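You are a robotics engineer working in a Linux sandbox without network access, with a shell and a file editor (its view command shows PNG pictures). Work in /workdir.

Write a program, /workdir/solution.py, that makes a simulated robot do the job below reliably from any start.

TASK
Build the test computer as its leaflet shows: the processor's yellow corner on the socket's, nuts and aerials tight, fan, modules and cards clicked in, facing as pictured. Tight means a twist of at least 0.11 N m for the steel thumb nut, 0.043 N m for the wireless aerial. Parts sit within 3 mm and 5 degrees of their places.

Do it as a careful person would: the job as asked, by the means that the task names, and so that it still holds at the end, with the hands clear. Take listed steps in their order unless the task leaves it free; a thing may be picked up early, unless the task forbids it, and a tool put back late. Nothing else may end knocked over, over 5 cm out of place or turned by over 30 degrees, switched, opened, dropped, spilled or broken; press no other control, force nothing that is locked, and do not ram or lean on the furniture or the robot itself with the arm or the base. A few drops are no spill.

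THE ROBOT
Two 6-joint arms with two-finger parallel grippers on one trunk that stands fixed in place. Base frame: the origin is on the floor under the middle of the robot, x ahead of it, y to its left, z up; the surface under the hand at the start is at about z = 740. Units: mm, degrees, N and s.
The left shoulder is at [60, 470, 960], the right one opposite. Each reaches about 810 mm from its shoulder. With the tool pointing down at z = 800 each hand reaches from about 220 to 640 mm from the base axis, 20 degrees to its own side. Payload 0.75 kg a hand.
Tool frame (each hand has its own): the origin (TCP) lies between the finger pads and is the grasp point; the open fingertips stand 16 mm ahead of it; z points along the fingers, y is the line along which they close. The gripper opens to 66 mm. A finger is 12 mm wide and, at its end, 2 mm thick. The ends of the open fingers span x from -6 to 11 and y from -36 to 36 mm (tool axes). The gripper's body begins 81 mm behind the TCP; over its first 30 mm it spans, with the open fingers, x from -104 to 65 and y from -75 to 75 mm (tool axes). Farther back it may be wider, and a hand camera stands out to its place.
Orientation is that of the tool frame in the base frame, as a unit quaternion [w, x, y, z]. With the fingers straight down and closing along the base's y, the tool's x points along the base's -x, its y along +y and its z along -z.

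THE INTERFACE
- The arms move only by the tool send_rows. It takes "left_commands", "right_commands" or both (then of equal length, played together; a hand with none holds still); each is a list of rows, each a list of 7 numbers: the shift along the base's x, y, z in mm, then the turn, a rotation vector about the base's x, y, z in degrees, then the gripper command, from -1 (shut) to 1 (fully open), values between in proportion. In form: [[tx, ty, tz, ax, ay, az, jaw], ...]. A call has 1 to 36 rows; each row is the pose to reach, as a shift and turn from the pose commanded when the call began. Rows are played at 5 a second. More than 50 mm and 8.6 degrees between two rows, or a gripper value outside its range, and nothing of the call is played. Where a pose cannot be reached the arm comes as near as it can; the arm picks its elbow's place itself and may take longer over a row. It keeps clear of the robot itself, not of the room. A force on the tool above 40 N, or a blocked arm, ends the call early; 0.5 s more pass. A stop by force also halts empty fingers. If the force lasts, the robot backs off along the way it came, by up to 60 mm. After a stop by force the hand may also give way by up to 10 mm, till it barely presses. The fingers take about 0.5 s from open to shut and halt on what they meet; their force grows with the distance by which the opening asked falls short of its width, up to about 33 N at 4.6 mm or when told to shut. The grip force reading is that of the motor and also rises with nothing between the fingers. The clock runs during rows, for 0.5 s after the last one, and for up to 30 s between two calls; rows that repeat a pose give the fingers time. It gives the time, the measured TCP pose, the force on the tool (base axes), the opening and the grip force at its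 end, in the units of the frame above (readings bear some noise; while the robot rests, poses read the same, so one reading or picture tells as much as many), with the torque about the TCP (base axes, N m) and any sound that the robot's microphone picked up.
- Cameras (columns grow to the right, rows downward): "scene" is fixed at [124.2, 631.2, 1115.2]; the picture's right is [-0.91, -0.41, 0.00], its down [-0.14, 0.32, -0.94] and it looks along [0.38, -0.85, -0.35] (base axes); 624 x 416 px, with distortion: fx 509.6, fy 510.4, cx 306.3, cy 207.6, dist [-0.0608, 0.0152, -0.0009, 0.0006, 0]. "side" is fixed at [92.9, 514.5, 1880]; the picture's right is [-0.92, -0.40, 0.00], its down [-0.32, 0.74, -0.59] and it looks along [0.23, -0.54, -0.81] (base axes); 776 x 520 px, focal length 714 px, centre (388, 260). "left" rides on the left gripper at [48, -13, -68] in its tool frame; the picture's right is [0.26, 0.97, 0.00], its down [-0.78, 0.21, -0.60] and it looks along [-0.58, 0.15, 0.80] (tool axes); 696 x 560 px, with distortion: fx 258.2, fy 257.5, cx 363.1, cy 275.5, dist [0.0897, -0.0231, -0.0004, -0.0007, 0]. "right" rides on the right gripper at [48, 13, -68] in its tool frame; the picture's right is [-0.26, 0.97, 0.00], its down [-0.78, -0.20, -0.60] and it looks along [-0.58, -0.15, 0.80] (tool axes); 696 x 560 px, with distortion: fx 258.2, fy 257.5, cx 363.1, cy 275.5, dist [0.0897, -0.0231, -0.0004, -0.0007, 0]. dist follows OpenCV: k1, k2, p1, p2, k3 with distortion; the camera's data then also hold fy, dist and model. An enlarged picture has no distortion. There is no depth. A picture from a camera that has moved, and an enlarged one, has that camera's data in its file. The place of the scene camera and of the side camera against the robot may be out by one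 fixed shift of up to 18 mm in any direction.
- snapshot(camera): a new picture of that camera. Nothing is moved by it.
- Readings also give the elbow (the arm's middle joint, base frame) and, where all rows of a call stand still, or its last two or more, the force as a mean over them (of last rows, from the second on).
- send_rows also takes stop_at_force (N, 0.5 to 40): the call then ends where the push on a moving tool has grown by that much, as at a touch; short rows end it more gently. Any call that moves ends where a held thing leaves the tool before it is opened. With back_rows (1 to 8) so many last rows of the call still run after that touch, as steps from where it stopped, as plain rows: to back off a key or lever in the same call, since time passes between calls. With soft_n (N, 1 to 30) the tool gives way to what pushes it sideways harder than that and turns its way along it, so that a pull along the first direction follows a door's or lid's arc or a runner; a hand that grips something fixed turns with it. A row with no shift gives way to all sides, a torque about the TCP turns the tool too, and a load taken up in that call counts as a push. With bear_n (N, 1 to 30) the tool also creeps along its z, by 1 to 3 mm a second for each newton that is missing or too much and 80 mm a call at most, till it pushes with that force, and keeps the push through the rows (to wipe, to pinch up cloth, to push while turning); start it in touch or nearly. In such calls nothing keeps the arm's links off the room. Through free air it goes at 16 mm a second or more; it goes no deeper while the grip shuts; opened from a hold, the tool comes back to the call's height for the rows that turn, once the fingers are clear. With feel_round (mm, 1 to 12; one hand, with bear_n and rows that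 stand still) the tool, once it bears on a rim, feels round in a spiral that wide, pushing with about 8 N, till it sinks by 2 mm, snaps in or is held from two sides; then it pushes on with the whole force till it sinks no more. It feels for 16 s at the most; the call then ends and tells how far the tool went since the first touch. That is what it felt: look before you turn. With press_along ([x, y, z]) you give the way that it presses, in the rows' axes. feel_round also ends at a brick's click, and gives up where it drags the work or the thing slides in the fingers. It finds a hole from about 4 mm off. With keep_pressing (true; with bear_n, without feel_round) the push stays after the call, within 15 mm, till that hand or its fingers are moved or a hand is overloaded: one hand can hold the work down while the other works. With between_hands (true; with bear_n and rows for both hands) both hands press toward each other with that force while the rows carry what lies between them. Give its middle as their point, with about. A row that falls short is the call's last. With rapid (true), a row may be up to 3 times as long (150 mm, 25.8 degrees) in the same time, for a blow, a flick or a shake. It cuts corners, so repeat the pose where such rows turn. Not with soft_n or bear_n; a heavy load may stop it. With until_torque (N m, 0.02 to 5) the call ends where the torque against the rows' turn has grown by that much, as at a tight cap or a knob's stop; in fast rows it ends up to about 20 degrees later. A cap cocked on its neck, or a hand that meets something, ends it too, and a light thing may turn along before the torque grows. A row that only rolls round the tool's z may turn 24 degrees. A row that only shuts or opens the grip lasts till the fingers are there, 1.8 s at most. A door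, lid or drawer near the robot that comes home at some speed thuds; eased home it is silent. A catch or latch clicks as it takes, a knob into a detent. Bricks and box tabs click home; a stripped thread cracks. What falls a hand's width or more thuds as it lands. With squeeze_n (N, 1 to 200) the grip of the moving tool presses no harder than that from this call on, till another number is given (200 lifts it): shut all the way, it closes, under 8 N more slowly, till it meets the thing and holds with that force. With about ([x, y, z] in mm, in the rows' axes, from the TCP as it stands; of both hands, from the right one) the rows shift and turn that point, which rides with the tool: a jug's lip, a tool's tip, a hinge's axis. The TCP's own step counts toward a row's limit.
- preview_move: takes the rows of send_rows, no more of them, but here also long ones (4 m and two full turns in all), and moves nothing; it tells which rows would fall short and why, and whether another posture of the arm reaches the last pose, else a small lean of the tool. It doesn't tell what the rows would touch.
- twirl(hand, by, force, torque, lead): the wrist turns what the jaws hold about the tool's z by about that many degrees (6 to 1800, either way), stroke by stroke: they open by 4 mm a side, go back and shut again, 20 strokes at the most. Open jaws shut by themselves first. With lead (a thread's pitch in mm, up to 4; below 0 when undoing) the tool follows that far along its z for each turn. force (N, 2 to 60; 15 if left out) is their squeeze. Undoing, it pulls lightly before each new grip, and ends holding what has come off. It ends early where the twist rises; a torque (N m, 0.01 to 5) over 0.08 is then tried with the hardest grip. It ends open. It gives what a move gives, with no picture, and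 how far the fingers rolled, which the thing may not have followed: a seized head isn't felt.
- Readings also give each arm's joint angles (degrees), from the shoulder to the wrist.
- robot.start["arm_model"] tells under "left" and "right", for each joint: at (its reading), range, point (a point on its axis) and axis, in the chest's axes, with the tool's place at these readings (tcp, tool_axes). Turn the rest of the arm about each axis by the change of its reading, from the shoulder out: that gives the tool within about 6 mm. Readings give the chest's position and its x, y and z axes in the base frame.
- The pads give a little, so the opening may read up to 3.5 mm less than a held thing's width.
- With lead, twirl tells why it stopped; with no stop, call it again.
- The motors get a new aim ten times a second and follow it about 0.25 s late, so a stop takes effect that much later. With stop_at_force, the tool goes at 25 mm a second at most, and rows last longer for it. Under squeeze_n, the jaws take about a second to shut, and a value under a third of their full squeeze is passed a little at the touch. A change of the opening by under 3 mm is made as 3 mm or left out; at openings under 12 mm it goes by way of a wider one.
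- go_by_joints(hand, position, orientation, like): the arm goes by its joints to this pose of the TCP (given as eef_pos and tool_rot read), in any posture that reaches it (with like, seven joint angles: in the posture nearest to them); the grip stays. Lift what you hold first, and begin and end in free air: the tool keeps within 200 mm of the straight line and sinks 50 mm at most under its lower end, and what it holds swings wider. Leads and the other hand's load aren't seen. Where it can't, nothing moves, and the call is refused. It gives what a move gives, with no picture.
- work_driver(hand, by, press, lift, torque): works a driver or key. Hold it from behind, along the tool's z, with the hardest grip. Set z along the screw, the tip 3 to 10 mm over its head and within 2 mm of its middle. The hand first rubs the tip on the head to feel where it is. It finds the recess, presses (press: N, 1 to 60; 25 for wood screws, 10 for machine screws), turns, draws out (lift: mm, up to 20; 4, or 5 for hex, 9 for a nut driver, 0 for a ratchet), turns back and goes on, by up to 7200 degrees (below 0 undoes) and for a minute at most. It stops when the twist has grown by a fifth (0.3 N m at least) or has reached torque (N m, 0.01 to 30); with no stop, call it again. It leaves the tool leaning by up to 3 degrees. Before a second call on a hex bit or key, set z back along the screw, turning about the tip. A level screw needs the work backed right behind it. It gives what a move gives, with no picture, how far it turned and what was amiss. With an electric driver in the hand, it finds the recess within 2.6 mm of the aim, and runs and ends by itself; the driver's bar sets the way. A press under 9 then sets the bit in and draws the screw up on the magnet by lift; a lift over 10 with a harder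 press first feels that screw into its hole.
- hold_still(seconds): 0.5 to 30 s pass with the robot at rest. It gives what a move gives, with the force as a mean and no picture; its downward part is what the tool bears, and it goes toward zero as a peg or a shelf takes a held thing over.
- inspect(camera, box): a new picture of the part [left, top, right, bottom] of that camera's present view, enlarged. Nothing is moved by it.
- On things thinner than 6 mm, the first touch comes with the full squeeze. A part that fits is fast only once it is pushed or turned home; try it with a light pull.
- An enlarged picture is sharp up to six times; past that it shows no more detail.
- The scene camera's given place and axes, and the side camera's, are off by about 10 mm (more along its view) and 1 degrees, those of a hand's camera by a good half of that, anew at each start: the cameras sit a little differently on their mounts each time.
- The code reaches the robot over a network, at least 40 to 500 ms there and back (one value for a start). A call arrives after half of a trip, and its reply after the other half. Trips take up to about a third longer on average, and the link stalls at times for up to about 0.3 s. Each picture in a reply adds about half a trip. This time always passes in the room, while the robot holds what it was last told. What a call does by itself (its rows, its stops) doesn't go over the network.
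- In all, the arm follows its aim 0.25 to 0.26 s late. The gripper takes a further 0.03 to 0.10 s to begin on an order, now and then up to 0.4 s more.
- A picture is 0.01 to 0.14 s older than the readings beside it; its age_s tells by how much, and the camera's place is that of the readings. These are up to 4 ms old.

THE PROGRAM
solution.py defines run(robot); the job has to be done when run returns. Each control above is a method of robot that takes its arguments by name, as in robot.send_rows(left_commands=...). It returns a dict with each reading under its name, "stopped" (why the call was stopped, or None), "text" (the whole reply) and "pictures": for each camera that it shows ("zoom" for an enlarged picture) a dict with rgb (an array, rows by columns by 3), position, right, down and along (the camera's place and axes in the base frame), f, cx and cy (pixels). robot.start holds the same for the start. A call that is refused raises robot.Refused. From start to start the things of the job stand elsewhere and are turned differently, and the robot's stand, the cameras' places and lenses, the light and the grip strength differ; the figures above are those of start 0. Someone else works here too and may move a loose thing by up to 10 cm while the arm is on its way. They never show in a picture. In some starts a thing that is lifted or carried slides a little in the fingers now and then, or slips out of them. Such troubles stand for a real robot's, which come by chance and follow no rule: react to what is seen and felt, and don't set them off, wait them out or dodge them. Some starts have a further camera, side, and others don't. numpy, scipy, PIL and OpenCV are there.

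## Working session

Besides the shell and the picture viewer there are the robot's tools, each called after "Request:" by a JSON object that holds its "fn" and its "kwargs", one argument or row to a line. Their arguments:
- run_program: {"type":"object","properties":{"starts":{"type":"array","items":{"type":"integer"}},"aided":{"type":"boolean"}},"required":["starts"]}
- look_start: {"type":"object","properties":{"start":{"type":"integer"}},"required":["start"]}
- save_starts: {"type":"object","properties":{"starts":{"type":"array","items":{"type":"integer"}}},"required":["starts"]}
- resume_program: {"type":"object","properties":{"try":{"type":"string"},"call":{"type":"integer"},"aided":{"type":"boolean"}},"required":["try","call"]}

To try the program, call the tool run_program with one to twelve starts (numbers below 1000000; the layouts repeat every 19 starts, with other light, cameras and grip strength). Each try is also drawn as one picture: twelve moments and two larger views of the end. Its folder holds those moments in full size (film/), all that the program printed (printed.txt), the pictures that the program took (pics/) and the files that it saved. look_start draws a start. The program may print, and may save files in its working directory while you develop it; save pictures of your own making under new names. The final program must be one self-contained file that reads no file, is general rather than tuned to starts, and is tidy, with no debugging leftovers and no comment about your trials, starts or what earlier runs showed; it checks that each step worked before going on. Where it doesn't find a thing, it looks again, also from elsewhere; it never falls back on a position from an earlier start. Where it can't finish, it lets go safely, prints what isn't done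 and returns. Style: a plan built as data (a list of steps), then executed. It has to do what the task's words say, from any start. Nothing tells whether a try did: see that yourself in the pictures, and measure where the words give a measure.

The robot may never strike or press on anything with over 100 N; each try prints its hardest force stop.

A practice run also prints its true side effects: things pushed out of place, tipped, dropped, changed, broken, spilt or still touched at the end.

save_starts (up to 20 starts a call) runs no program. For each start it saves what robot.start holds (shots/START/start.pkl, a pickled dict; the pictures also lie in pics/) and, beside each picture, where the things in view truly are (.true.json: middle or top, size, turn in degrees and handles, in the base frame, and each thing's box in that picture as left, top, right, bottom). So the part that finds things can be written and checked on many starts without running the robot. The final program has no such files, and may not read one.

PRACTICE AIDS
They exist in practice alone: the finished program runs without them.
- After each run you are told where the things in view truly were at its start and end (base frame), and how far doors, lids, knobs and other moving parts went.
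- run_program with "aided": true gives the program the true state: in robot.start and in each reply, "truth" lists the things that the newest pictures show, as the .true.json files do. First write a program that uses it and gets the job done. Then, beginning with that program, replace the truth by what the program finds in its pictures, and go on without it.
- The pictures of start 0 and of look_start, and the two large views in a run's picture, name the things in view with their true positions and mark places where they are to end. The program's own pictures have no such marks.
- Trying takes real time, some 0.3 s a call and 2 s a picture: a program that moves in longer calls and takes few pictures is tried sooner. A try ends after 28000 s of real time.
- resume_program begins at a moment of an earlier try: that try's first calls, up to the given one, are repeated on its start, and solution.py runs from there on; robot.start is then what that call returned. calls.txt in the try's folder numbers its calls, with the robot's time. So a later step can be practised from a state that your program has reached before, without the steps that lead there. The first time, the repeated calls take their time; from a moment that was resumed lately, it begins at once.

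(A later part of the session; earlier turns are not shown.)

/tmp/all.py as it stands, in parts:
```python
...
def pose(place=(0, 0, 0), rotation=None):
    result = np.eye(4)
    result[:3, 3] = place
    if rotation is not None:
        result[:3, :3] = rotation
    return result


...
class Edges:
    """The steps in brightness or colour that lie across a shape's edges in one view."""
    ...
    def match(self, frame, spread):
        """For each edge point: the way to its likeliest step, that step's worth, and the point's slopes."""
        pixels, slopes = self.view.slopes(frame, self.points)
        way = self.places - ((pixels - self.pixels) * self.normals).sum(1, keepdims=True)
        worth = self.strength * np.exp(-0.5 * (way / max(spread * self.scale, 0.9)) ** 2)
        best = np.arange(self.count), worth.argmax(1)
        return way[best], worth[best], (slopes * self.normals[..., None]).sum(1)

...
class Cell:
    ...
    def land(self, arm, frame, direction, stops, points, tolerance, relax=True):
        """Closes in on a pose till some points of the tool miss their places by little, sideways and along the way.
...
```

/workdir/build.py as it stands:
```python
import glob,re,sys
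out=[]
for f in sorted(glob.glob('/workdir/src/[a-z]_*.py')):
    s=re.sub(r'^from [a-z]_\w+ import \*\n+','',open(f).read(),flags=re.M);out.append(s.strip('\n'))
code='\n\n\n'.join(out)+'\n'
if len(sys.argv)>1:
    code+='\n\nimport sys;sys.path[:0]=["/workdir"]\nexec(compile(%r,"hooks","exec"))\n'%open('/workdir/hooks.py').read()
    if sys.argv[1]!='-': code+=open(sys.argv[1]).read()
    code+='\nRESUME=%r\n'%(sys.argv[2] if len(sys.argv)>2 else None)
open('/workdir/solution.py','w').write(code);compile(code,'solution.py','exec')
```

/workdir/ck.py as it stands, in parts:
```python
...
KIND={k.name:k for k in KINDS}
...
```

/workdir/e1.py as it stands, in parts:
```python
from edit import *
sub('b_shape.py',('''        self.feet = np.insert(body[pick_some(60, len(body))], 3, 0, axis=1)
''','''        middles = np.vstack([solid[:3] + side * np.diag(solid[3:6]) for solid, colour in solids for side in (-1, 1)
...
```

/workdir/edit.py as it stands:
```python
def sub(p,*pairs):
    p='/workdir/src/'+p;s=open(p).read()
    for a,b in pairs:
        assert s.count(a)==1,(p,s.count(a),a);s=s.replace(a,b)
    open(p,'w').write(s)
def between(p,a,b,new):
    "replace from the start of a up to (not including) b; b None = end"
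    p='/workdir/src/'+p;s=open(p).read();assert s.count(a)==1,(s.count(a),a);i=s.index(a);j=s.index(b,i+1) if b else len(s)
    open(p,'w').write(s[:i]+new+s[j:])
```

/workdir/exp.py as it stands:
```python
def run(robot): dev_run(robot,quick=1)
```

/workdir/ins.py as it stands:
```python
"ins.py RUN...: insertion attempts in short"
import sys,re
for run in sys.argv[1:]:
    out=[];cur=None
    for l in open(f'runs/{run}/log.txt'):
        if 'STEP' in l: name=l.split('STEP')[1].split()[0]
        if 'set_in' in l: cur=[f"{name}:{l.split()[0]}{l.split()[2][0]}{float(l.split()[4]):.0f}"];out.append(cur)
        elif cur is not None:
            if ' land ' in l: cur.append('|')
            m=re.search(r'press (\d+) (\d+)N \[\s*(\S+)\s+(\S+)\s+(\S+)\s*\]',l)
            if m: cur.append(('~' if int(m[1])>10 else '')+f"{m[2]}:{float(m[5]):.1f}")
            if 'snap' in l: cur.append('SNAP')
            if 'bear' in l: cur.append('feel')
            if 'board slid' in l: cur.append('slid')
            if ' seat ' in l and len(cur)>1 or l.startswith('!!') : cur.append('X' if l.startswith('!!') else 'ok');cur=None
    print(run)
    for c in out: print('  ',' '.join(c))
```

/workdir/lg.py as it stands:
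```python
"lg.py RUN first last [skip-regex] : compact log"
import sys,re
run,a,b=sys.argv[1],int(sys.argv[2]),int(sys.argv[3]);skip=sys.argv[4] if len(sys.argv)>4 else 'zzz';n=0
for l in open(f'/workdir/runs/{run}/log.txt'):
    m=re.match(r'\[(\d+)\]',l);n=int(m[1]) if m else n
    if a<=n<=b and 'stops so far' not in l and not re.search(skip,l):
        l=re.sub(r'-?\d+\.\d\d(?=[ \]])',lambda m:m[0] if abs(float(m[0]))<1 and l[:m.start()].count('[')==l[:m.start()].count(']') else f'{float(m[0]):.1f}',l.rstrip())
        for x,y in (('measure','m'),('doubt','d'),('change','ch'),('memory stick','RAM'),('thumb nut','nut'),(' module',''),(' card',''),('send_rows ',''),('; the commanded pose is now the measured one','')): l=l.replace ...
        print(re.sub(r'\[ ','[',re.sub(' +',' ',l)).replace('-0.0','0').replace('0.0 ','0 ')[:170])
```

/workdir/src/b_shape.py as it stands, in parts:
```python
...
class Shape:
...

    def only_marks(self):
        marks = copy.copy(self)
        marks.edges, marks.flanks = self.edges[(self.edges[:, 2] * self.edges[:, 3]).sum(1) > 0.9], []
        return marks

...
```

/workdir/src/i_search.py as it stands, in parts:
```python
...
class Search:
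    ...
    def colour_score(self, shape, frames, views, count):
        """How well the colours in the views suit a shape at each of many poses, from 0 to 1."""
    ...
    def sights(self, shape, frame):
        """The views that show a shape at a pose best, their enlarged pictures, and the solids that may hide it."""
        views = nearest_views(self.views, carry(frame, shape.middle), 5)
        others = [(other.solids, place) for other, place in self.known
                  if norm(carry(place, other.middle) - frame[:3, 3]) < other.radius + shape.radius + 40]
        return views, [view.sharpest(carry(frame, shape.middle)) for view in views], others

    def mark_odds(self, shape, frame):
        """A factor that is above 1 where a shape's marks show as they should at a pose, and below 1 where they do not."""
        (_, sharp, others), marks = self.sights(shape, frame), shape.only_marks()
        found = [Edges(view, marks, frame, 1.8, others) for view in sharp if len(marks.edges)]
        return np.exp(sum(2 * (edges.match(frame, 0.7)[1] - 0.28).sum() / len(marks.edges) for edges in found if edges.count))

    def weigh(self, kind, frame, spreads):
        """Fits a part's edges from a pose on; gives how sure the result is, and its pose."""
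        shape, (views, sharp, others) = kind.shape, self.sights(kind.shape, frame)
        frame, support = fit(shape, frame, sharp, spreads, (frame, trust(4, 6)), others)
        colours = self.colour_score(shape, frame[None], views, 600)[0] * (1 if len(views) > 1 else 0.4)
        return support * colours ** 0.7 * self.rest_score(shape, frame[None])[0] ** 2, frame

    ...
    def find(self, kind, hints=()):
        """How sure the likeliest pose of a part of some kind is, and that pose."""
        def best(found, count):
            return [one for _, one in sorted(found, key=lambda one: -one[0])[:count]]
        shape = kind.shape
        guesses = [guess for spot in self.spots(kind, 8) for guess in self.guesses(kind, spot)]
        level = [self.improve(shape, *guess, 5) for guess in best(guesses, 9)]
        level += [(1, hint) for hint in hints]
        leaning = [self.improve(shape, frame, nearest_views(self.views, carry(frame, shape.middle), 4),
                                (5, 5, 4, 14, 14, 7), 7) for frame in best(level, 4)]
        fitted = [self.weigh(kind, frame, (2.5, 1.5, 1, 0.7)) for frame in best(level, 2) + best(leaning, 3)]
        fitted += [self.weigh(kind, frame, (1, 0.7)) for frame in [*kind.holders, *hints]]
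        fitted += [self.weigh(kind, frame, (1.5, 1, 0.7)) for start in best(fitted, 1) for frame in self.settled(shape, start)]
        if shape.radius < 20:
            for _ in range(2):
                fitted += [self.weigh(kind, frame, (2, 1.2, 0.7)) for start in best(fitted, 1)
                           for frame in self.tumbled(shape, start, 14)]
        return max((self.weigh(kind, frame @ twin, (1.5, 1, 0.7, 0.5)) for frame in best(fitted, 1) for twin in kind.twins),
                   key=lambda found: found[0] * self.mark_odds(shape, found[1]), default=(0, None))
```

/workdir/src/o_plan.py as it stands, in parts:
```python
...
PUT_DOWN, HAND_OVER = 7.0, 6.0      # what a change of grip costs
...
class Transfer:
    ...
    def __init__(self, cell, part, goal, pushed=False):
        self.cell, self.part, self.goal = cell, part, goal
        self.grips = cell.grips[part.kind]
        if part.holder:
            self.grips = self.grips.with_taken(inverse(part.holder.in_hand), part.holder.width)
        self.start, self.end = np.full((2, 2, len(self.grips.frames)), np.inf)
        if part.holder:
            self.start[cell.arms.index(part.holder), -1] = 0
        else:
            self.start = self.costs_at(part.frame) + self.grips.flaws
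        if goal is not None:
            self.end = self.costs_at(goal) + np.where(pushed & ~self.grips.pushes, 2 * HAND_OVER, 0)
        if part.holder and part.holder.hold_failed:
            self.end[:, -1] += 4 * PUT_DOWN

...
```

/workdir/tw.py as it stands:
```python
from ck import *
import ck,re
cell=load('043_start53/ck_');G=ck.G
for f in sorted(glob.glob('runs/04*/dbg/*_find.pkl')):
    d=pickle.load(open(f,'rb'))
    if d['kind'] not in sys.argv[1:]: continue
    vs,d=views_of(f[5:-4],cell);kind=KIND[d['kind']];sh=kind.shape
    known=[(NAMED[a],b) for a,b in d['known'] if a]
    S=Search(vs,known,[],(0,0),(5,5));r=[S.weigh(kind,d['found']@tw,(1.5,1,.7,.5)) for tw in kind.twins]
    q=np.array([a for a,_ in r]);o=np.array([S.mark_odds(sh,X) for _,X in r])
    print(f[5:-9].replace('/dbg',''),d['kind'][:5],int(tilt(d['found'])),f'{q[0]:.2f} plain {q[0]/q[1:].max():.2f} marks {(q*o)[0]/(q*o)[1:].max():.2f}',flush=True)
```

View /tmp/a.png

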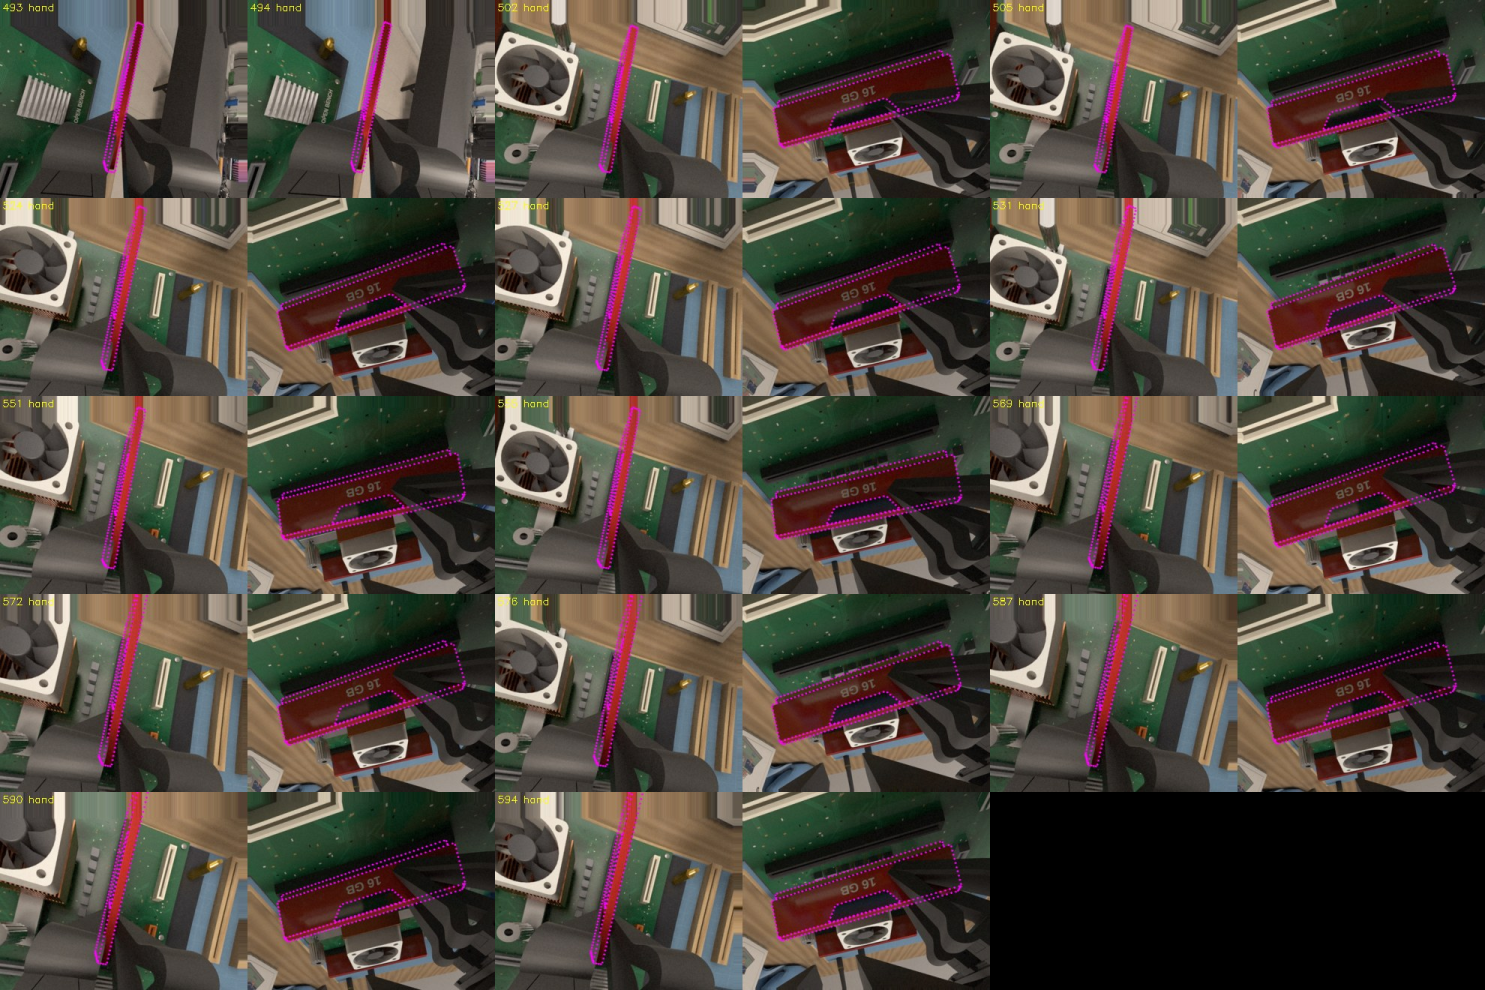

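```bash
cd /workdir && ./py - <<'EOF'
from edit import *
sub('i_search.py',('''key=lambda found: found[0] * self.mark_odds(shape, found[1]), default=(0, None))''','''key=lambda found: found[0] * (kind.round or self.mark_odds(shape, found[1])), default=(0, None))'''))
sub('o_plan.py',('np.where(pushed & ~self.grips.pushes, 2 * HAND_OVER, 0)','np.where(pushed & ~self.grips.pushes, 5 * HAND_OVER, 0)'))
EOF
./py lg.py 044_start22 225 600 'press|land|shut' | cut -c1-130; ./py - <<'EOF'
import cv2,glob,numpy as np
fs=['/workdir/runs/044_start43/dbg/0440_find.jpg']+[f for f in sorted(glob.glob('/workdir/runs/044_start22/dbg/*.jpg')) if 230<int(f.split('/')[-1][:4])<540]
ims=[cv2.imread(f) for f in fs];tiles=[im[:,i:i+330] for im in ims for i in range(0,min(im.shape[1],660),330)];n=6
tiles+=[np.zeros_like(tiles[0])]*(-len(tiles)%n);o=np.vstack([np.hstack(tiles[i:i+n]) for i in range(0,len(tiles),n)]);cv2.imwrite('/tmp/a.png',cv2.resize(o,None,fx=.7,fy=.7,interpolation=cv2.INTER_AREA))
EOF
```

```text
[231] find nut 0.44 [18.4 374.5 7.8] tilt 91.2 moved 0.2 12 twins [0.4 0.3 ]
[231] plan nut left set in 1.1s 7.6 L:set in
[241] take nut left tilt 25 open 22 sup 0.68 refit [0.1 -0.1 0.7 0 0.2 0.8] gap 14.6/15.5 miss [0.4 0.4 0.1 -0.1 -0.1 0.1]
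[242] >> stopped in row 7 (left hand): the held thing left the tool; the commanded pose is now the md one
[243] stopped the left arm was stopped in row 7 (left hand): the held thing left the tool; the commanded pose is now the md one
!! near nut tight: the left arm was stopped in row 7 (left hand): the held thing left the tool; the commanded pose is now the md o
!! near nut tight: the nut has slipped from the left hand
[252] find nut 0.39 [21.1 370.6 6.9] tilt 91.3 moved 23.5 64 twins [0.4 0.2]
[261] find nut 0.45 [21.1 370 7.9] tilt 91.3 moved 1.2 1 twins [0.5 0.3 ]
[261] plan nut left hand over 1.0s 11.1 L:hand over R:set in
[271] take nut left tilt 8 open 26 sup 0.65 refit [0.2 0.4 0.3 -0.2 0.6 0.5] gap 13.9/15.5 miss [0.4 0.1 1.3 0 -0.1 0.1]
[274] m nut sup 0.53 gap 13.9 ch [0.9 0.6 -0.5 -0.1 -2.4 -0.6] d [0.7]
[274] plan nut left hand over 0.9s 9.5 L:hand over R:set in
[282] m nut sup 0.65 gap 13.9 ch [1.4 -0.5 0.3 0.2 3.0 -0.1] d [0.2 0.2]
[290] take nut right tilt 71 open 26 sup 0.69 refit [0.8 -0.3 0.1 -0.8 0.2 -3.9] gap 14.0/15.5 miss [0.6 0.1 -1.1 0 -0.2 -0.2 ]
[294] m nut sup 0.67 gap 14.0 ch [0.2 -0.1 0.3 -0.3 1.9 0.1] d [0.2]
[294] plan nut right set in 0.0s 0.3
[294] set_in right tilt 22.0
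[302] m nut sup 0.59 gap 14.0 ch [0.8 0 0.7 0.1 0.1 -0.1] d [0.1 0.2]
[312] m nut sup 0.69 gap 14.0 ch [0.1 0.2 0. -0.6 1.8 0.3] d [0.1 0.2]
[318] seat nut 0.69 [-0.4 -0.2 -0.3 -1.4 1.9 0.0]
[318] stroke left spare 14 len 144 tilt 20 [-0.1 0 24.6] 0.1s
[340] seat nut 0.80 [-0.2 -0.1 -1.1 -1.1 2.4 -0. ]
[340] STEP 3 far nut tight sim 727s
[349] find nut 0.43 [152.6 259.9 7.2] tilt 92.3 moved 1.0 51 twins [0.4 0.2]
[355] find aerial 0.48 [100.2 319.9 63.6] tilt 0.1 moved 1.7 2 twins [0.5 0.1]
[355] plan aerial left put down 1.0s 0.7 L:put down
[370] take aerial left tilt 10 open 34 sup 0.43 refit [-0.5 -0.1 0.2 0.1 0.1 0] gap 12.5/14.0 miss [0.2 1.5 -0.8 -0. 0 0.1]
[372] m aerial sup 0.00 gap 12.5 ch [-0. -0. 0. 0. 0. 0.] d [0.7]
[373] m aerial sup 0.00 gap 12.5 ch [-0. -0. 0. 0. 0. 0.] d [0.7]
[374] m aerial sup 0.00 gap 12.5 ch [-0. -0. 0. 0. 0. 0.] d [0.7]
[374] plan aerial left put down 0.6s 0 L:put down
[376] m aerial sup 0.33 gap 12.5 ch [0.6 -0.3 0.1 0 -1.2 0] d [0.7]
[377] m aerial sup 0.33 gap 12.5 ch [-0.7 -0.1 0.4 0.3 0.4 0.1] d [0.7]
[378] m aerial sup 0.35 gap 12.5 ch [0.1 0 0.1 0 0.1 0.0] d [0.7]
[392] find aerial 0.42 [45.0 265.2 63.4] tilt 0.1 moved 2.0 1 twins [0.4 0.1]
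[392] plan aerial left put down 1.0s 0.7 L:put down
[402] take aerial left tilt 10 open 34 sup 0.56 refit [0.2 -0.1 0.1 -0.1 -0.2 0. ] gap 12.5/14.0 miss [0.7 0.3 0.3 -0.1 0.1 0.0]
[404] m aerial sup 0.51 gap 12.5 ch [-0.5 -0.9 1.1 -1.1 0 0.1] d [0.7]
[404] plan aerial left put down 0.6s 0.1 L:put down
[406] m aerial sup 0.53 gap 12.5 ch [0.5 0.4 -0.3 0.2 -0.2 0.1] d [0.7]
[422] find nut 0.41 [152.0 259.7 7.8] tilt 91.6 moved 0.9 27 twins [0.4 0.2]
!! far nut tight: no hand can get at the nut
[431] find nut 0.44 [152.1 259.3 8.0] tilt 91.4 moved 0.5 78 twins [0.4 0.2]
[437] find aerial 0.52 [80.7 211.2 18.2] tilt 91.7 moved 73.0 101 twins [0.5 0.2]
[443] find aerial 0.53 [80.5 211.2 18.2] tilt 91.7 moved 0.2 4 twins [0.5 0.1]
[443] plan aerial left put down 11.2s 25.1 L:put down
[469] take aerial left tilt 9 open 29 sup 0.54 refit [-0.1 -0.1 0 -0.2 -0.1 0] gap 8.8/9.4 miss [0.5 -0.6 2.7 0.1 0.1 -0.2]
[471] m aerial sup 0.48 gap 8.8 ch [1.7 0.5 -2.9 0.2 1.5 -0.4] d [0.7]
[472] m aerial sup 0.47 gap 8.8 ch [0 -0.1 0 0.1 -0.1 -0.2] d [0.7]
[472] plan aerial left hand over 12.0s 9.3 L:hand over R:put down
[480] m aerial sup 0.53 gap 8.8 ch [-1.7 -0.4 3.2 -0.2 -1.3 0.5 ] d [0.3 0.2]
[483] m aerial sup 0.52 gap 8.8 ch [-0.2 -0.2 0.1 0. 0 0.0] d [0.3 0.2]
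[491] take aerial right tilt 72 open 19 sup 0.59 refit [2.0 -0.8 0.7 0.8 -0.6 0.8] gap 8.2/9.4 miss [-0.1 0.1 0.1 0 -0.1 0.1]
[495] m aerial sup 0.51 gap 8.1 ch [0.5 0.2 0.9 0.6 -0.2 0.0] d [0.3]
[495] plan aerial right put down 0.7s 0 R:put down
[499] m aerial sup 0.56 gap 8.1 ch [1.0 0 0.8 -0.3 0.1 0. ] d [0.7]
[516] find nut 0.40 [151.7 259.6 8.3] tilt 91.9 moved 0.6 1 twins [0.4 0.3]
[516] plan nut left put down 5.4s 15.9 L:put down L:set in
[531] take nut left tilt 15 open 44 sup 0.69 refit [-0.3 0.3 0.4 -1.1 0.3 -0.1] gap 23.6/23.7 miss [0.2 -0.4 0.3 -0.2 -0.1 0.1]
[532] >> stopped in row 5 (left hand): the held thing left the tool; the commanded pose is now the md one
[533] stopped the left arm was stopped in row 5 (left hand): the held thing left the tool; the commanded pose is now the md one
!! far nut tight: the left arm was stopped in row 5 (left hand): the held thing left the tool; the commanded pose is now the md on
!! far nut tight: the nut has slipped from the left hand
[542] find nut 0.37 [154.7 258.8 7.7] tilt 91.6 moved 22.2 58 twins [0.4 0.2]
[551] find nut 0.44 [155.1 258.8 7.4] tilt 91.5 moved 0.5 0 twins [0.4 0.3]
[551] plan nut left hand over 12.0s 15.4 L:hand over R:set in
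[565] take nut left tilt 23 open 44 sup 0.75 refit [0.1 0.3 -0.7 -0.1 0 0.4] gap 23.8/23.7 miss [0.2 -0.1 0.4 -0.2 -0.1 0]
[568] m nut sup 0.75 gap 23.8 ch [0.7 0 -3.3 0.2 0.1 -0.1] d [0.7]
[568] plan nut left put down 10.2s 12.2 L:put down L:set in
[571] m nut sup 0.68 gap 23.8 ch [0 0.2 -1.0 0.1 0.1 0.1] d [0.7]
[587] find nut 0.40 [7.7 287.4 19.2] tilt 91.8 moved 3.6 135 twins [0.4 0.2]
[587] plan nut left set in 0.0s 4.4
[597] take nut left tilt 42 open 36 sup 0.60 refit [-0.6 0 0.4 -0.4 -0.2 0.3 ] gap 14.0/15.5 miss [1.2 -0.5 0.9 0 -0.2 0.1]
[600] m nut sup 0.69 gap 14.0 ch [0.6 0.3 -1.2 -0.1 -1.2 0] d [0.7]
[600] plan nut left set in 0.0s 1.5
[600] set_in left tilt 48.69999999999999
```

View /tmp/a.png

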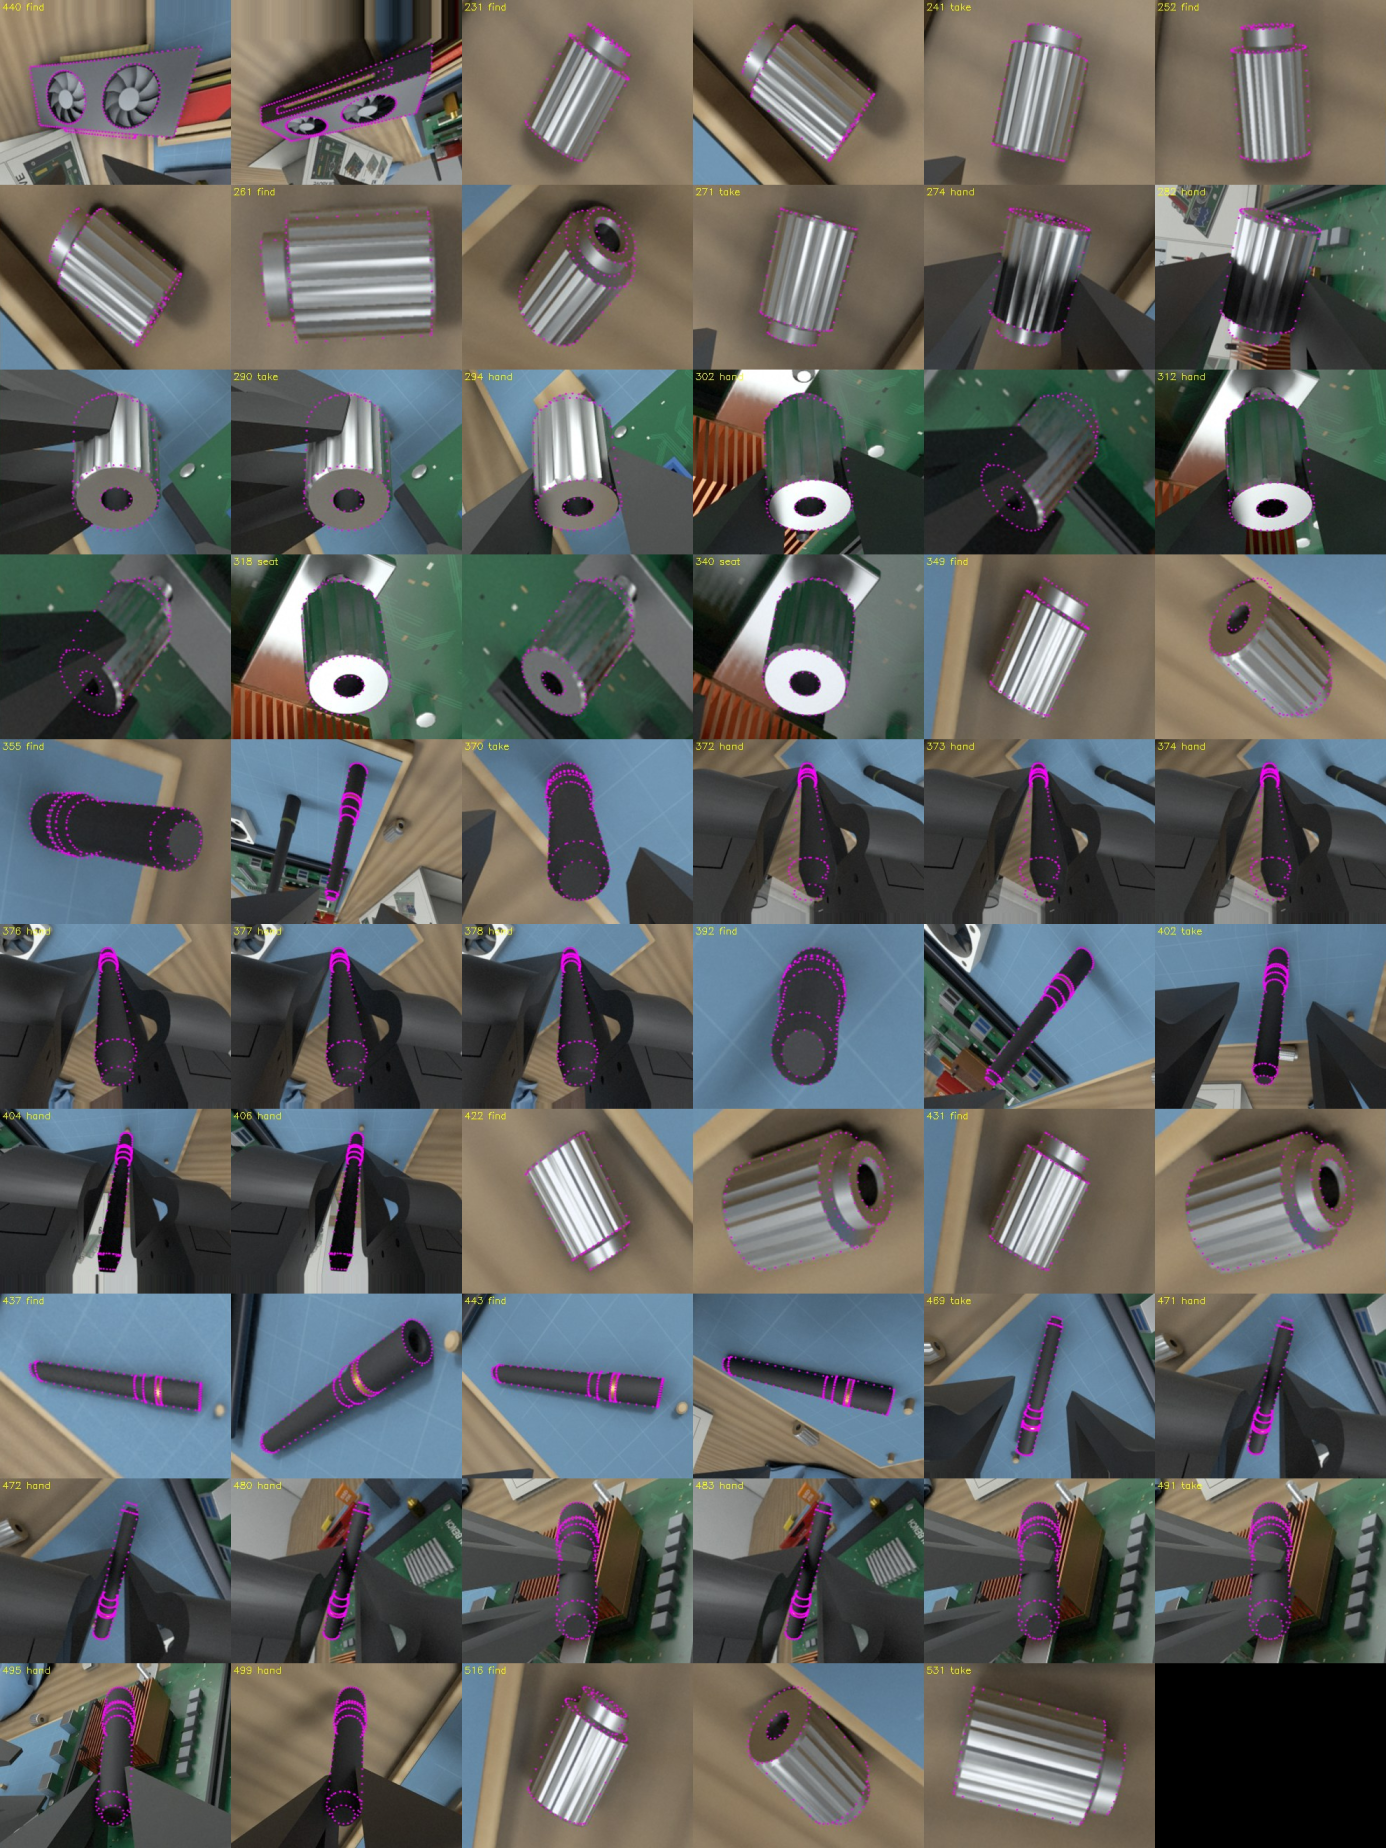

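```bash
cd /workdir && cat > /tmp/e4.py <<'EOF'
from edit import *
sub('b_shape.py',('''    def only_marks(self):
        marks = copy.copy(self)
''','''    def only_marks(self, colour):
        """This shape with no edges but those of its marks, and without its main colour."""
        marks = copy.copy(self)
        marks.colours = np.where(self.colours == colour, "", self.colours)
'''))
between('i_search.py','    def mark_odds','    def weigh','''    def mark_odds(self, kind, frame):
        """A factor that is the greater the better a part's marks and lesser colours show at a pose."""
        (views, sharp, others), marks = self.sights(kind.shape, frame), kind.shape.only_marks(kind.colour)
        found = [Edges(view, marks, frame, 1.8, others) for view in sharp if len(marks.edges)]
        odds = np.exp(sum(2 * (edges.match(frame, 0.7)[1] - 0.28).sum() / len(marks.edges) for edges in found if edges.count))
        return odds * (0.25 + self.colour_score(marks, frame[None], views, 300)[0])

''')
sub('i_search.py',('self.mark_odds(shape, found[1])','self.mark_odds(kind, found[1])'))
EOF
./py /tmp/e4.py; sed -i 's/S.mark_odds(sh,X)/S.mark_odds(kind,X)/' tw.py
(./py tw.py 'graphics card' 'sound card' processor  > /tmp/a.txt & ./py tw.py 'memory stick' 'yellow module' 'orange module' > /tmp/b.txt; wait); cat /tmp/a.txt /tmp/b.txt | awk '$6<1.15||$8<1.3{print} {n++} END{print n}'
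```

```text
040_start13/0916 graph 0 0.37 plain 1.06 marks 1.83
041_start42/0582 graph 71 0.43 plain 1.12 marks 3.72
041_start53/1564 graph 90 0.40 plain 1.13 marks 2.50
043_start42/0144 graph 70 0.43 plain 1.12 marks 3.52
044_start22/0990 graph 0 0.35 plain 0.99 marks 0.56
044_start43/0440 graph 89 0.46 plain 0.89 marks 0.26
044_start43/0926 graph 90 0.53 plain 1.04 marks 2.73
040_start13/0830 yello 89 0.64 plain 1.10 marks 3.80
040_start4/0695 orang 1 0.38 plain 1.41 marks 1.16
040_start4/0751 yello 88 0.60 plain 1.12 marks 2.35
043_start42/0259 orang 0 0.46 plain 1.43 marks 1.13
043_start42/0309 yello 89 0.61 plain 1.13 marks 2.12
043_start53/0299 orang 173 0.17 plain 0.94 marks 1.14
043_start53/0379 orang 67 0.15 plain 1.23 marks 1.24
043_start53/0429 orang 7 0.10 plain 1.15 marks 1.16
044_start25/0735 yello 90 0.59 plain 1.11 marks 2.50
044_start43/0584 orang 3 0.33 plain 1.14 marks 0.62
107
```

```bash
cd /workdir && cat > /tmp/e5.py <<'EOF'
from edit import *
sub('i_search.py',('''        """A factor that is the greater the better a part's marks and lesser colours show at a pose."""''',
'''        """A factor that is the greater the better a part's marks and lesser colours show, and small if it is on its head."""'''),
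('views, 300)[0])\n','views, 300)[0]) * (0.25 if frame[2, 2] < -0.8 else 1)\n'))
EOF
./py /tmp/e5.py; ./py tw.py 'orange module' 'yellow module' | awk '$6<1.15||$8<1.3{print} {n++} END{print n}'
echo 'def run(robot): dev_run(robot,quick=0)' > exp.py; ./py build.py exp.py; cp -r src bak_src_9
```

```text
040_start13/0830 yello 89 0.64 plain 1.10 marks 3.80
040_start4/0751 yello 88 0.60 plain 1.12 marks 2.35
043_start42/0309 yello 89 0.61 plain 1.13 marks 2.12
043_start53/0299 orang 173 0.17 plain 0.94 marks 0.28
043_start53/0379 orang 67 0.15 plain 1.23 marks 1.24
044_start25/0735 yello 90 0.59 plain 1.11 marks 2.50
044_start43/0584 orang 3 0.33 plain 1.14 marks 2.49
32
```

Request:
{"fn": "run_program", "kwargs": {
  "starts": [38,20,21,27]
}}

```text
start 38: the program ran to its end; ended at 3051 s after 1174 calls; force stops 0; side effects: none; picture: runs/045_start38/film.png
truly, at the start (base frame, mm): processor middle [320.0, 80.0, 765.0], turned -90.0 degrees; copper heat sink middle [299.0, 169.0, 767.0], turned -71.0 degrees; steel thumb nut middle [542.0, 106.0, 759.0], turned -170.0 degrees; steel thumb nut middle [590.0, -116.0, 748.0], turned -131.0 degrees; cooler fan middle [400.0, 80.0, 759.0], turned -90.0 degrees; red memory stick middle [495.0, -305.0, 773.0], turned -90.0 degrees; red memory stick middle [495.0, -350.0, 773.0], turned -90.0 degrees; yellow power module middle [528.0, -475.0, 756.0], turned -90.0 degrees; orange drive module middle [450.0, -415.0, 778.0], turned -90.0 degrees; graphics card middle [334.0, -472.0, 760.0], turned 162.0 degrees; blue sound card middle [315.0, -372.0, 780.0], turned -90.0 degrees; wireless aerial middle [540.0, 200.0, 803.0], turned -90.0 degrees; wireless aerial middle [485.0, 145.0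, 803.0], turned -90.0 degrees; test bench mainboard middle [440.0, -120.0, 774.0], turned -90.0 degrees; computer parts board middle [425.0, -120.0, 751.0], turned -90.0 degrees; test computer leaflet middle [751.0, -116.0, 873.0], turned -99.0 degrees
truly, at the end (base frame, mm): processor middle [475.0, -83.0, 776.0], turned -90.0 degrees; copper heat sink middle [475.0, -84.0, 794.0], turned -90.0 degrees; steel thumb nut middle [415.0, -83.0, 799.0], turned 34.0 degrees; steel thumb nut middle [589.0, -28.0, 747.0], turned 154.0 degrees; cooler fan middle [475.0, -84.0, 811.0], turned 180.0 degrees; red memory stick middle [475.0, -15.0, 790.0], turned 90.0 degrees; red memory stick middle [475.0, -151.0, 790.0], turned -90.0 degrees; yellow power module middle [507.0, -203.0, 792.0], turned -90.0 degrees; orange drive module middle [435.0, -203.0, 795.0], turned -90.0 degrees; graphics card middle [381.0, -70.0, 804.0], turned -90.0 degrees; blue sound card middle [339.0, -45.0, 797.0], turned -90.0 degrees; wireless aerial middle [354.0, -247.0, 833.0], turned 64.0 degrees; wireless aerial middle [524.0, -247.0, 833.0], turned 9.0 degrees
!! [191] near thumb nut tight: the thumb nut is not where it was
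!! [210] near thumb nut tight: no hand can get at the thumb nut
!! [341] near thumb nut tight: the thumb nut does not sit in its place
!! [525] near thumb nut tight: the thumb nut is not to be found
!! [534] near thumb nut tight: no hand can get at the thumb nut
!! [547] far thumb nut tight: no hand can get at the thumb nut
!! [556] far thumb nut tight: no hand can get at the thumb nut
!! [566] far thumb nut tight: no hand can get at the thumb nut
!! [575] far thumb nut tight: no hand can get at the thumb nut
!! [584] far thumb nut tight: no hand can get at the thumb nut
stock 182 0:57 1:69 2:FAILED 3:FAILED 4:63 5:63 6:50 7:58 8:133 9:89 10:56 11:162 12:188 calls 1174 sim 3051

start 20: the program did not end by itself; ended at 964 s after 509 calls; force stops 0; side effects: none; picture: runs/045_start20/film.png
truly, at the start (base frame, mm): processor middle [370.0, 130.0, 765.0], turned -90.0 degrees; copper heat sink middle [359.0, 307.0, 763.0], turned 160.0 degrees; steel thumb nut middle [330.0, -96.0, 759.0], turned -52.0 degrees; steel thumb nut middle [408.0, 298.0, 747.0], turned 55.0 degrees; cooler fan middle [598.0, 161.0, 759.0], turned 136.0 degrees; red memory stick middle [545.0, -255.0, 773.0], turned -90.0 degrees; red memory stick middle [545.0, -300.0, 773.0], turned -90.0 degrees; yellow power module middle [661.0, -339.0, 747.0], turned -136.0 degrees; orange drive module middle [500.0, -365.0, 778.0], turned -90.0 degrees; graphics card middle [425.0, -322.0, 787.0], turned -90.0 degrees; blue sound card middle [365.0, -322.0, 780.0], turned -90.0 degrees; wireless aerial middle [590.0, 250.0, 803.0], turned -90.0 degrees; wireless aerial middle [535.0, 195.0, 803.0], turned -90.0 degrees; test bench mainboard middle [490.0, -70.0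, 774.0], turned -90.0 degrees; computer parts board middle [475.0, -70.0, 751.0], turned -90.0 degrees
truly, at the end (base frame, mm): processor middle [529.0, -30.0, 776.0], turned -90.0 degrees; copper heat sink middle [528.0, -30.0, 794.0], turned -90.0 degrees; steel thumb nut middle [469.0, -29.0, 794.0], turned 51.0 degrees; steel thumb nut middle [408.0, 298.0, 747.0], turned 55.0 degrees; cooler fan middle [599.0, 162.0, 759.0], turned 136.0 degrees; red memory stick middle [546.0, -254.0, 773.0], turned -90.0 degrees; red memory stick middle [546.0, -299.0, 773.0], turned -90.0 degrees; yellow power module middle [661.0, -339.0, 747.0], turned -136.0 degrees; orange drive module middle [501.0, -364.0, 778.0], turned -90.0 degrees; graphics card middle [426.0, -321.0, 787.0], turned -90.0 degrees; blue sound card middle [366.0, -321.0, 780.0], turned -90.0 degrees; wireless aerial middle [591.0, 251.0, 803.0], turned -90.0 degrees; wireless aerial middle [536.0, 196.0, 803.0], turned -90.0 degrees; test bench mainboard middle [492.0, -67.0, 774.0], turned -90.0 degrees; computer parts board middle [476.0, -69.0, 751.0], turned -90.0 degrees; test computer leaflet middle [786.0, -67.0, 873.0], turned -95.0 degrees
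!! [421] near thumb nut tight: the thumb nut does not sit in its place
!! [468] near thumb nut tight: the thumb nut does not sit in its place

start 21: the program ran to its end; ended at 2612 s after 1323 calls; force stops 0; side effects: none; picture: runs/045_start21/film.png
truly, at the start (base frame, mm): processor middle [320.0, 180.0, 765.0], turned -90.0 degrees; copper heat sink middle [325.0, 349.0, 764.0], turned -145.0 degrees; steel thumb nut middle [432.0, 344.0, 748.0], turned 146.0 degrees; steel thumb nut middle [412.0, 166.0, 759.0], turned 53.0 degrees; cooler fan middle [510.0, 378.0, 747.0], turned -84.0 degrees; red memory stick middle [495.0, -205.0, 773.0], turned -90.0 degrees; red memory stick middle [495.0, -250.0, 773.0], turned -90.0 degrees; yellow power module middle [616.0, -271.0, 747.0], turned -95.0 degrees; orange drive module middle [450.0, -315.0, 778.0], turned -90.0 degrees; graphics card middle [385.0, -296.0, 770.0], turned -84.0 degrees; blue sound card middle [315.0, -272.0, 780.0], turned -90.0 degrees; wireless aerial middle [540.0, 300.0, 803.0], turned -90.0 degrees; wireless aerial middle [485.0, 245.0, 803.0], turned -90.0 degrees; test bench mainboard middle [440.0, -20.0, 774.0], turned -90.0 degrees; computer parts board middle [425.0, -20.0, 751.0], turned -90.0 degrees
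truly, at the end (base frame, mm): processor middle [474.0, 20.0, 776.0], turned -89.0 degrees; copper heat sink middle [473.0, 20.0, 794.0], turned 91.0 degrees; steel thumb nut middle [534.0, 21.0, 794.0], turned -127.0 degrees; steel thumb nut middle [414.0, 19.0, 794.0], turned 89.0 degrees; cooler fan middle [473.0, 20.0, 810.0], turned -89.0 degrees; red memory stick middle [472.0, 88.0, 790.0], turned 91.0 degrees; red memory stick middle [474.0, -48.0, 790.0], turned 91.0 degrees; yellow power module middle [508.0, -99.0, 792.0], turned 91.0 degrees; orange drive module middle [436.0, -101.0, 795.0], turned 91.0 degrees; graphics card middle [379.0, 32.0, 804.0], turned -88.0 degrees; blue sound card middle [337.0, 55.0, 797.0], turned -89.0 degrees; wireless aerial middle [356.0, -146.0, 833.0], turned 172.0 degrees; wireless aerial middle [526.0, -143.0, 833.0], turned 173.0 degrees
stock 171 0:50 1:53 2:261 3:361 4:49 5:77 6:49 7:56 8:111 9:83 10:53 11:163 12:156 calls 1323 sim 2612

start 27: the program ran to its end; ended at 3472 s after 1705 calls; force stops 0; side effects: none; picture: runs/045_start27/film.png
truly, at the start (base frame, mm): processor middle [370.0, 180.0, 765.0], turned -90.0 degrees; copper heat sink middle [463.0, 358.0, 763.0], turned -45.0 degrees; steel thumb nut middle [344.0, 320.0, 759.0], turned -43.0 degrees; steel thumb nut middle [348.0, 128.0, 759.0], turned 18.0 degrees; cooler fan middle [599.0, 184.0, 759.0], turned -45.0 degrees; red memory stick middle [545.0, -205.0, 773.0], turned -90.0 degrees; red memory stick middle [546.0, -250.0, 773.0], turned -90.0 degrees; yellow power module middle [683.0, -283.0, 747.0], turned -36.0 degrees; orange drive module middle [500.0, -315.0, 778.0], turned -90.0 degrees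; graphics card middle [456.0, -292.0, 778.0], turned 91.0 degrees; blue sound card middle [365.0, -272.0, 780.0], turned -90.0 degrees; wireless aerial middle [590.0, 300.0, 803.0], turned -90.0 degrees; wireless aerial middle [535.0, 245.0, 803.0], turned -90.0 degrees; computer parts board middle [475.0, -20.0, 751.0], turned -90.0 degrees; test bench mainboard middle [490.0, -20.0, 774.0], turned -90.0 degrees
truly, at the end (base frame, mm): processor middle [525.0, 13.0, 776.0], turned -90.0 degrees; copper heat sink middle [524.0, 13.0, 794.0], turned -90.0 degrees; steel thumb nut middle [585.0, 13.0, 794.0], turned 133.0 degrees; steel thumb nut middle [465.0, 13.0, 794.0], turned 100.0 degrees; cooler fan middle [524.0, 13.0, 810.0], turned 0.0 degrees; red memory stick middle [525.0, 81.0, 790.0], turned 90.0 degrees; red memory stick middle [524.0, -55.0, 790.0], turned -90.0 degrees; yellow power module middle [556.0, -107.0, 792.0], turned 90.0 degrees; orange drive module middle [484.0, -107.0, 795.0], turned -90.0 degrees; graphics card middle [431.0, 27.0, 804.0], turned -90.0 degrees; blue sound card middle [389.0, 51.0, 797.0], turned -90.0 degrees; wireless aerial middle [404.0, -151.0, 833.0], turned 176.0 degrees; wireless aerial middle [574.0, -151.0, 833.0], turned 179.0 degrees
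stock 157 0:58 1:62 2:293 3:485 4:148 5:171 6:59 7:164 8:122 9:105 10:74 11:225 12:152 calls 1705 sim 3471
```

```bash
cd /workdir; tail -5 runs/045_start20/printed.txt | cut -c1-600; ls runs/045_start20 | head -30; tail -3 runs/045_start20/calls.txt | cut -c1-200; ./py lg.py 045_start20 150 520 'press|land|shut' | cut -c1-140 | tail -42
```

```text
!! [421] near thumb nut tight: the thumb nut does not sit in its place
!! [468] near thumb nut tight: the thumb nut does not sit in its place
calls.txt
ck_0067_stock.pkl
ck_0096_held_processor.pkl
ck_0118_done0.pkl
ck_0136_held_heat_sink.pkl
ck_0160_done1.pkl
ck_0190_held_thumb_nut.pkl
ck_0217_loose_thumb_nut.pkl
ck_0421_loose_thumb_nut.pkl
ck_0468_loose_thumb_nut.pkl
dbg
film
film.png
log.txt
moves.txt
pics
printed.txt
solution.py
507 963.8 s send_rows
508 963.9 s snapshot
509 964.0 s inspect
[155] m heat sink sup 0.57 gap 53.5 ch [-0.1 0.1 0.4 0 -0.3 0.1] d [0.1 0.1]
[160] seat heat sink 0.62 [-0.8 0.1 -0.7 0 0.1 0.3]
[160] STEP 2 near nut tight sim 301s
[170] find nut 0.49 [-160.1 -26.1 19.3] tilt 91.8 moved 0.4 180 twins [0.5 0.3]
[170] plan nut right set in 0.0s 3.3
[187] take nut right tilt 36 open 36 sup 0.68 refit [0.4 0.1 -0.4 0.6 -0.8 1.4] gap 14.7/15.5 miss [0 0.1 -0.1 0 0.1 0.1]
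[190] m nut sup 0.68 gap 14.7 ch [-0.7 -0.3 0.1 0.1 -0.5 0.0] d [0.7]
[190] plan nut right set in 0.0s 1.9
[190] set_in right tilt 60.7
[197] m nut sup 0.61 gap 14.7 ch [1.6 -0.1 -0.7 -0.2 1.1 -0.2] d [0.1 0.1]
[211] m nut sup 0.62 gap 14.7 ch [0.1 0 -0.1 -0.1 1.1 -0.1] d [0.1 0.1]
[217] seat nut 0.67 [-0.4 -0.6 -0.6 -0.5 2.1 0.0]
[217] stroke right spare 14 len 186 tilt 10 [-1.3 1.1 24.5] 0.1s
[345] board slid [1.1 1.6 -0.5 0 -0.1 -0.2]
[381] >> stopped in row 17 (right hand): the torque grew by the amount asked; the commanded pose is now the md one
[382] stopped the right arm was stopped in row 17 (right hand): the torque grew by the amount asked; the commanded pose is now the md one
[395] >> stopped in row 3 (right hand): the torque grew by the amount asked; the commanded pose is now the md one
[396] stopped the right arm was stopped in row 3 (right hand): the torque grew by the amount asked; the commanded pose is now the md one
[400] seat nut 0.80 [-0.4 0.1 -1.9 -2.2 -1.3 0.0]
[409] find nut 0.20 [-24.1 37.1 53.5] tilt 1.8 moved 0.4 143 twins [0.2 0.1]
[412] find nut 0.20 [-24.2 37.1 53.5] tilt 1.8 moved 0 4 twins [0.2 0.1]
[421] find nut 0.24 [-68.8 -41.3 45.2] tilt 74.6 moved 90.6 131 twins [0.2 0.1]
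!! near nut tight: the nut does not sit in its place
[421] stroke right spare 14 len 174 tilt 10 [-1.1 1.3 24.5] 0.1s
[431] >> stopped in row 3 (right hand): the torque grew by the amount asked; the commanded pose is now the md one
[432] stopped the right arm was stopped in row 3 (right hand): the torque grew by the amount asked; the commanded pose is now the md one
[445] >> stopped in row 4 (right hand): the torque grew by the amount asked; the commanded pose is now the md one
[446] stopped the right arm was stopped in row 4 (right hand): the torque grew by the amount asked; the commanded pose is now the md one
[450] seat nut 0.79 [-0.3 0.2 -2.3 -2.2 -0.8 -0. ]
[459] find nut 0.20 [-75.2 -41.3 46.4] tilt 89.9 moved 93.8 178 twins [0.2 0.2]
[468] find nut 0.19 [-74.3 -56.5 44.9 ] tilt 89.1 moved 15.4 179 twins [0.2 0.2]
!! near nut tight: the nut does not sit in its place
[468] stroke right spare 14 len 174 tilt 10 [-1.1 1.3 24.5] 0.1s
[481] >> stopped in row 4 (right hand): the torque grew by the amount asked; the commanded pose is now the md one
[482] stopped the right arm was stopped in row 4 (right hand): the torque grew by the amount asked; the commanded pose is now the md one
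[495] >> stopped in row 3 (right hand): the torque grew by the amount asked; the commanded pose is now the md one
[496] stopped the right arm was stopped in row 3 (right hand): the torque grew by the amount asked; the commanded pose is now the md one
[500] seat nut 0.77 [-0.5 0.5 -1.7 -2.3 -0.9 0. ]
```

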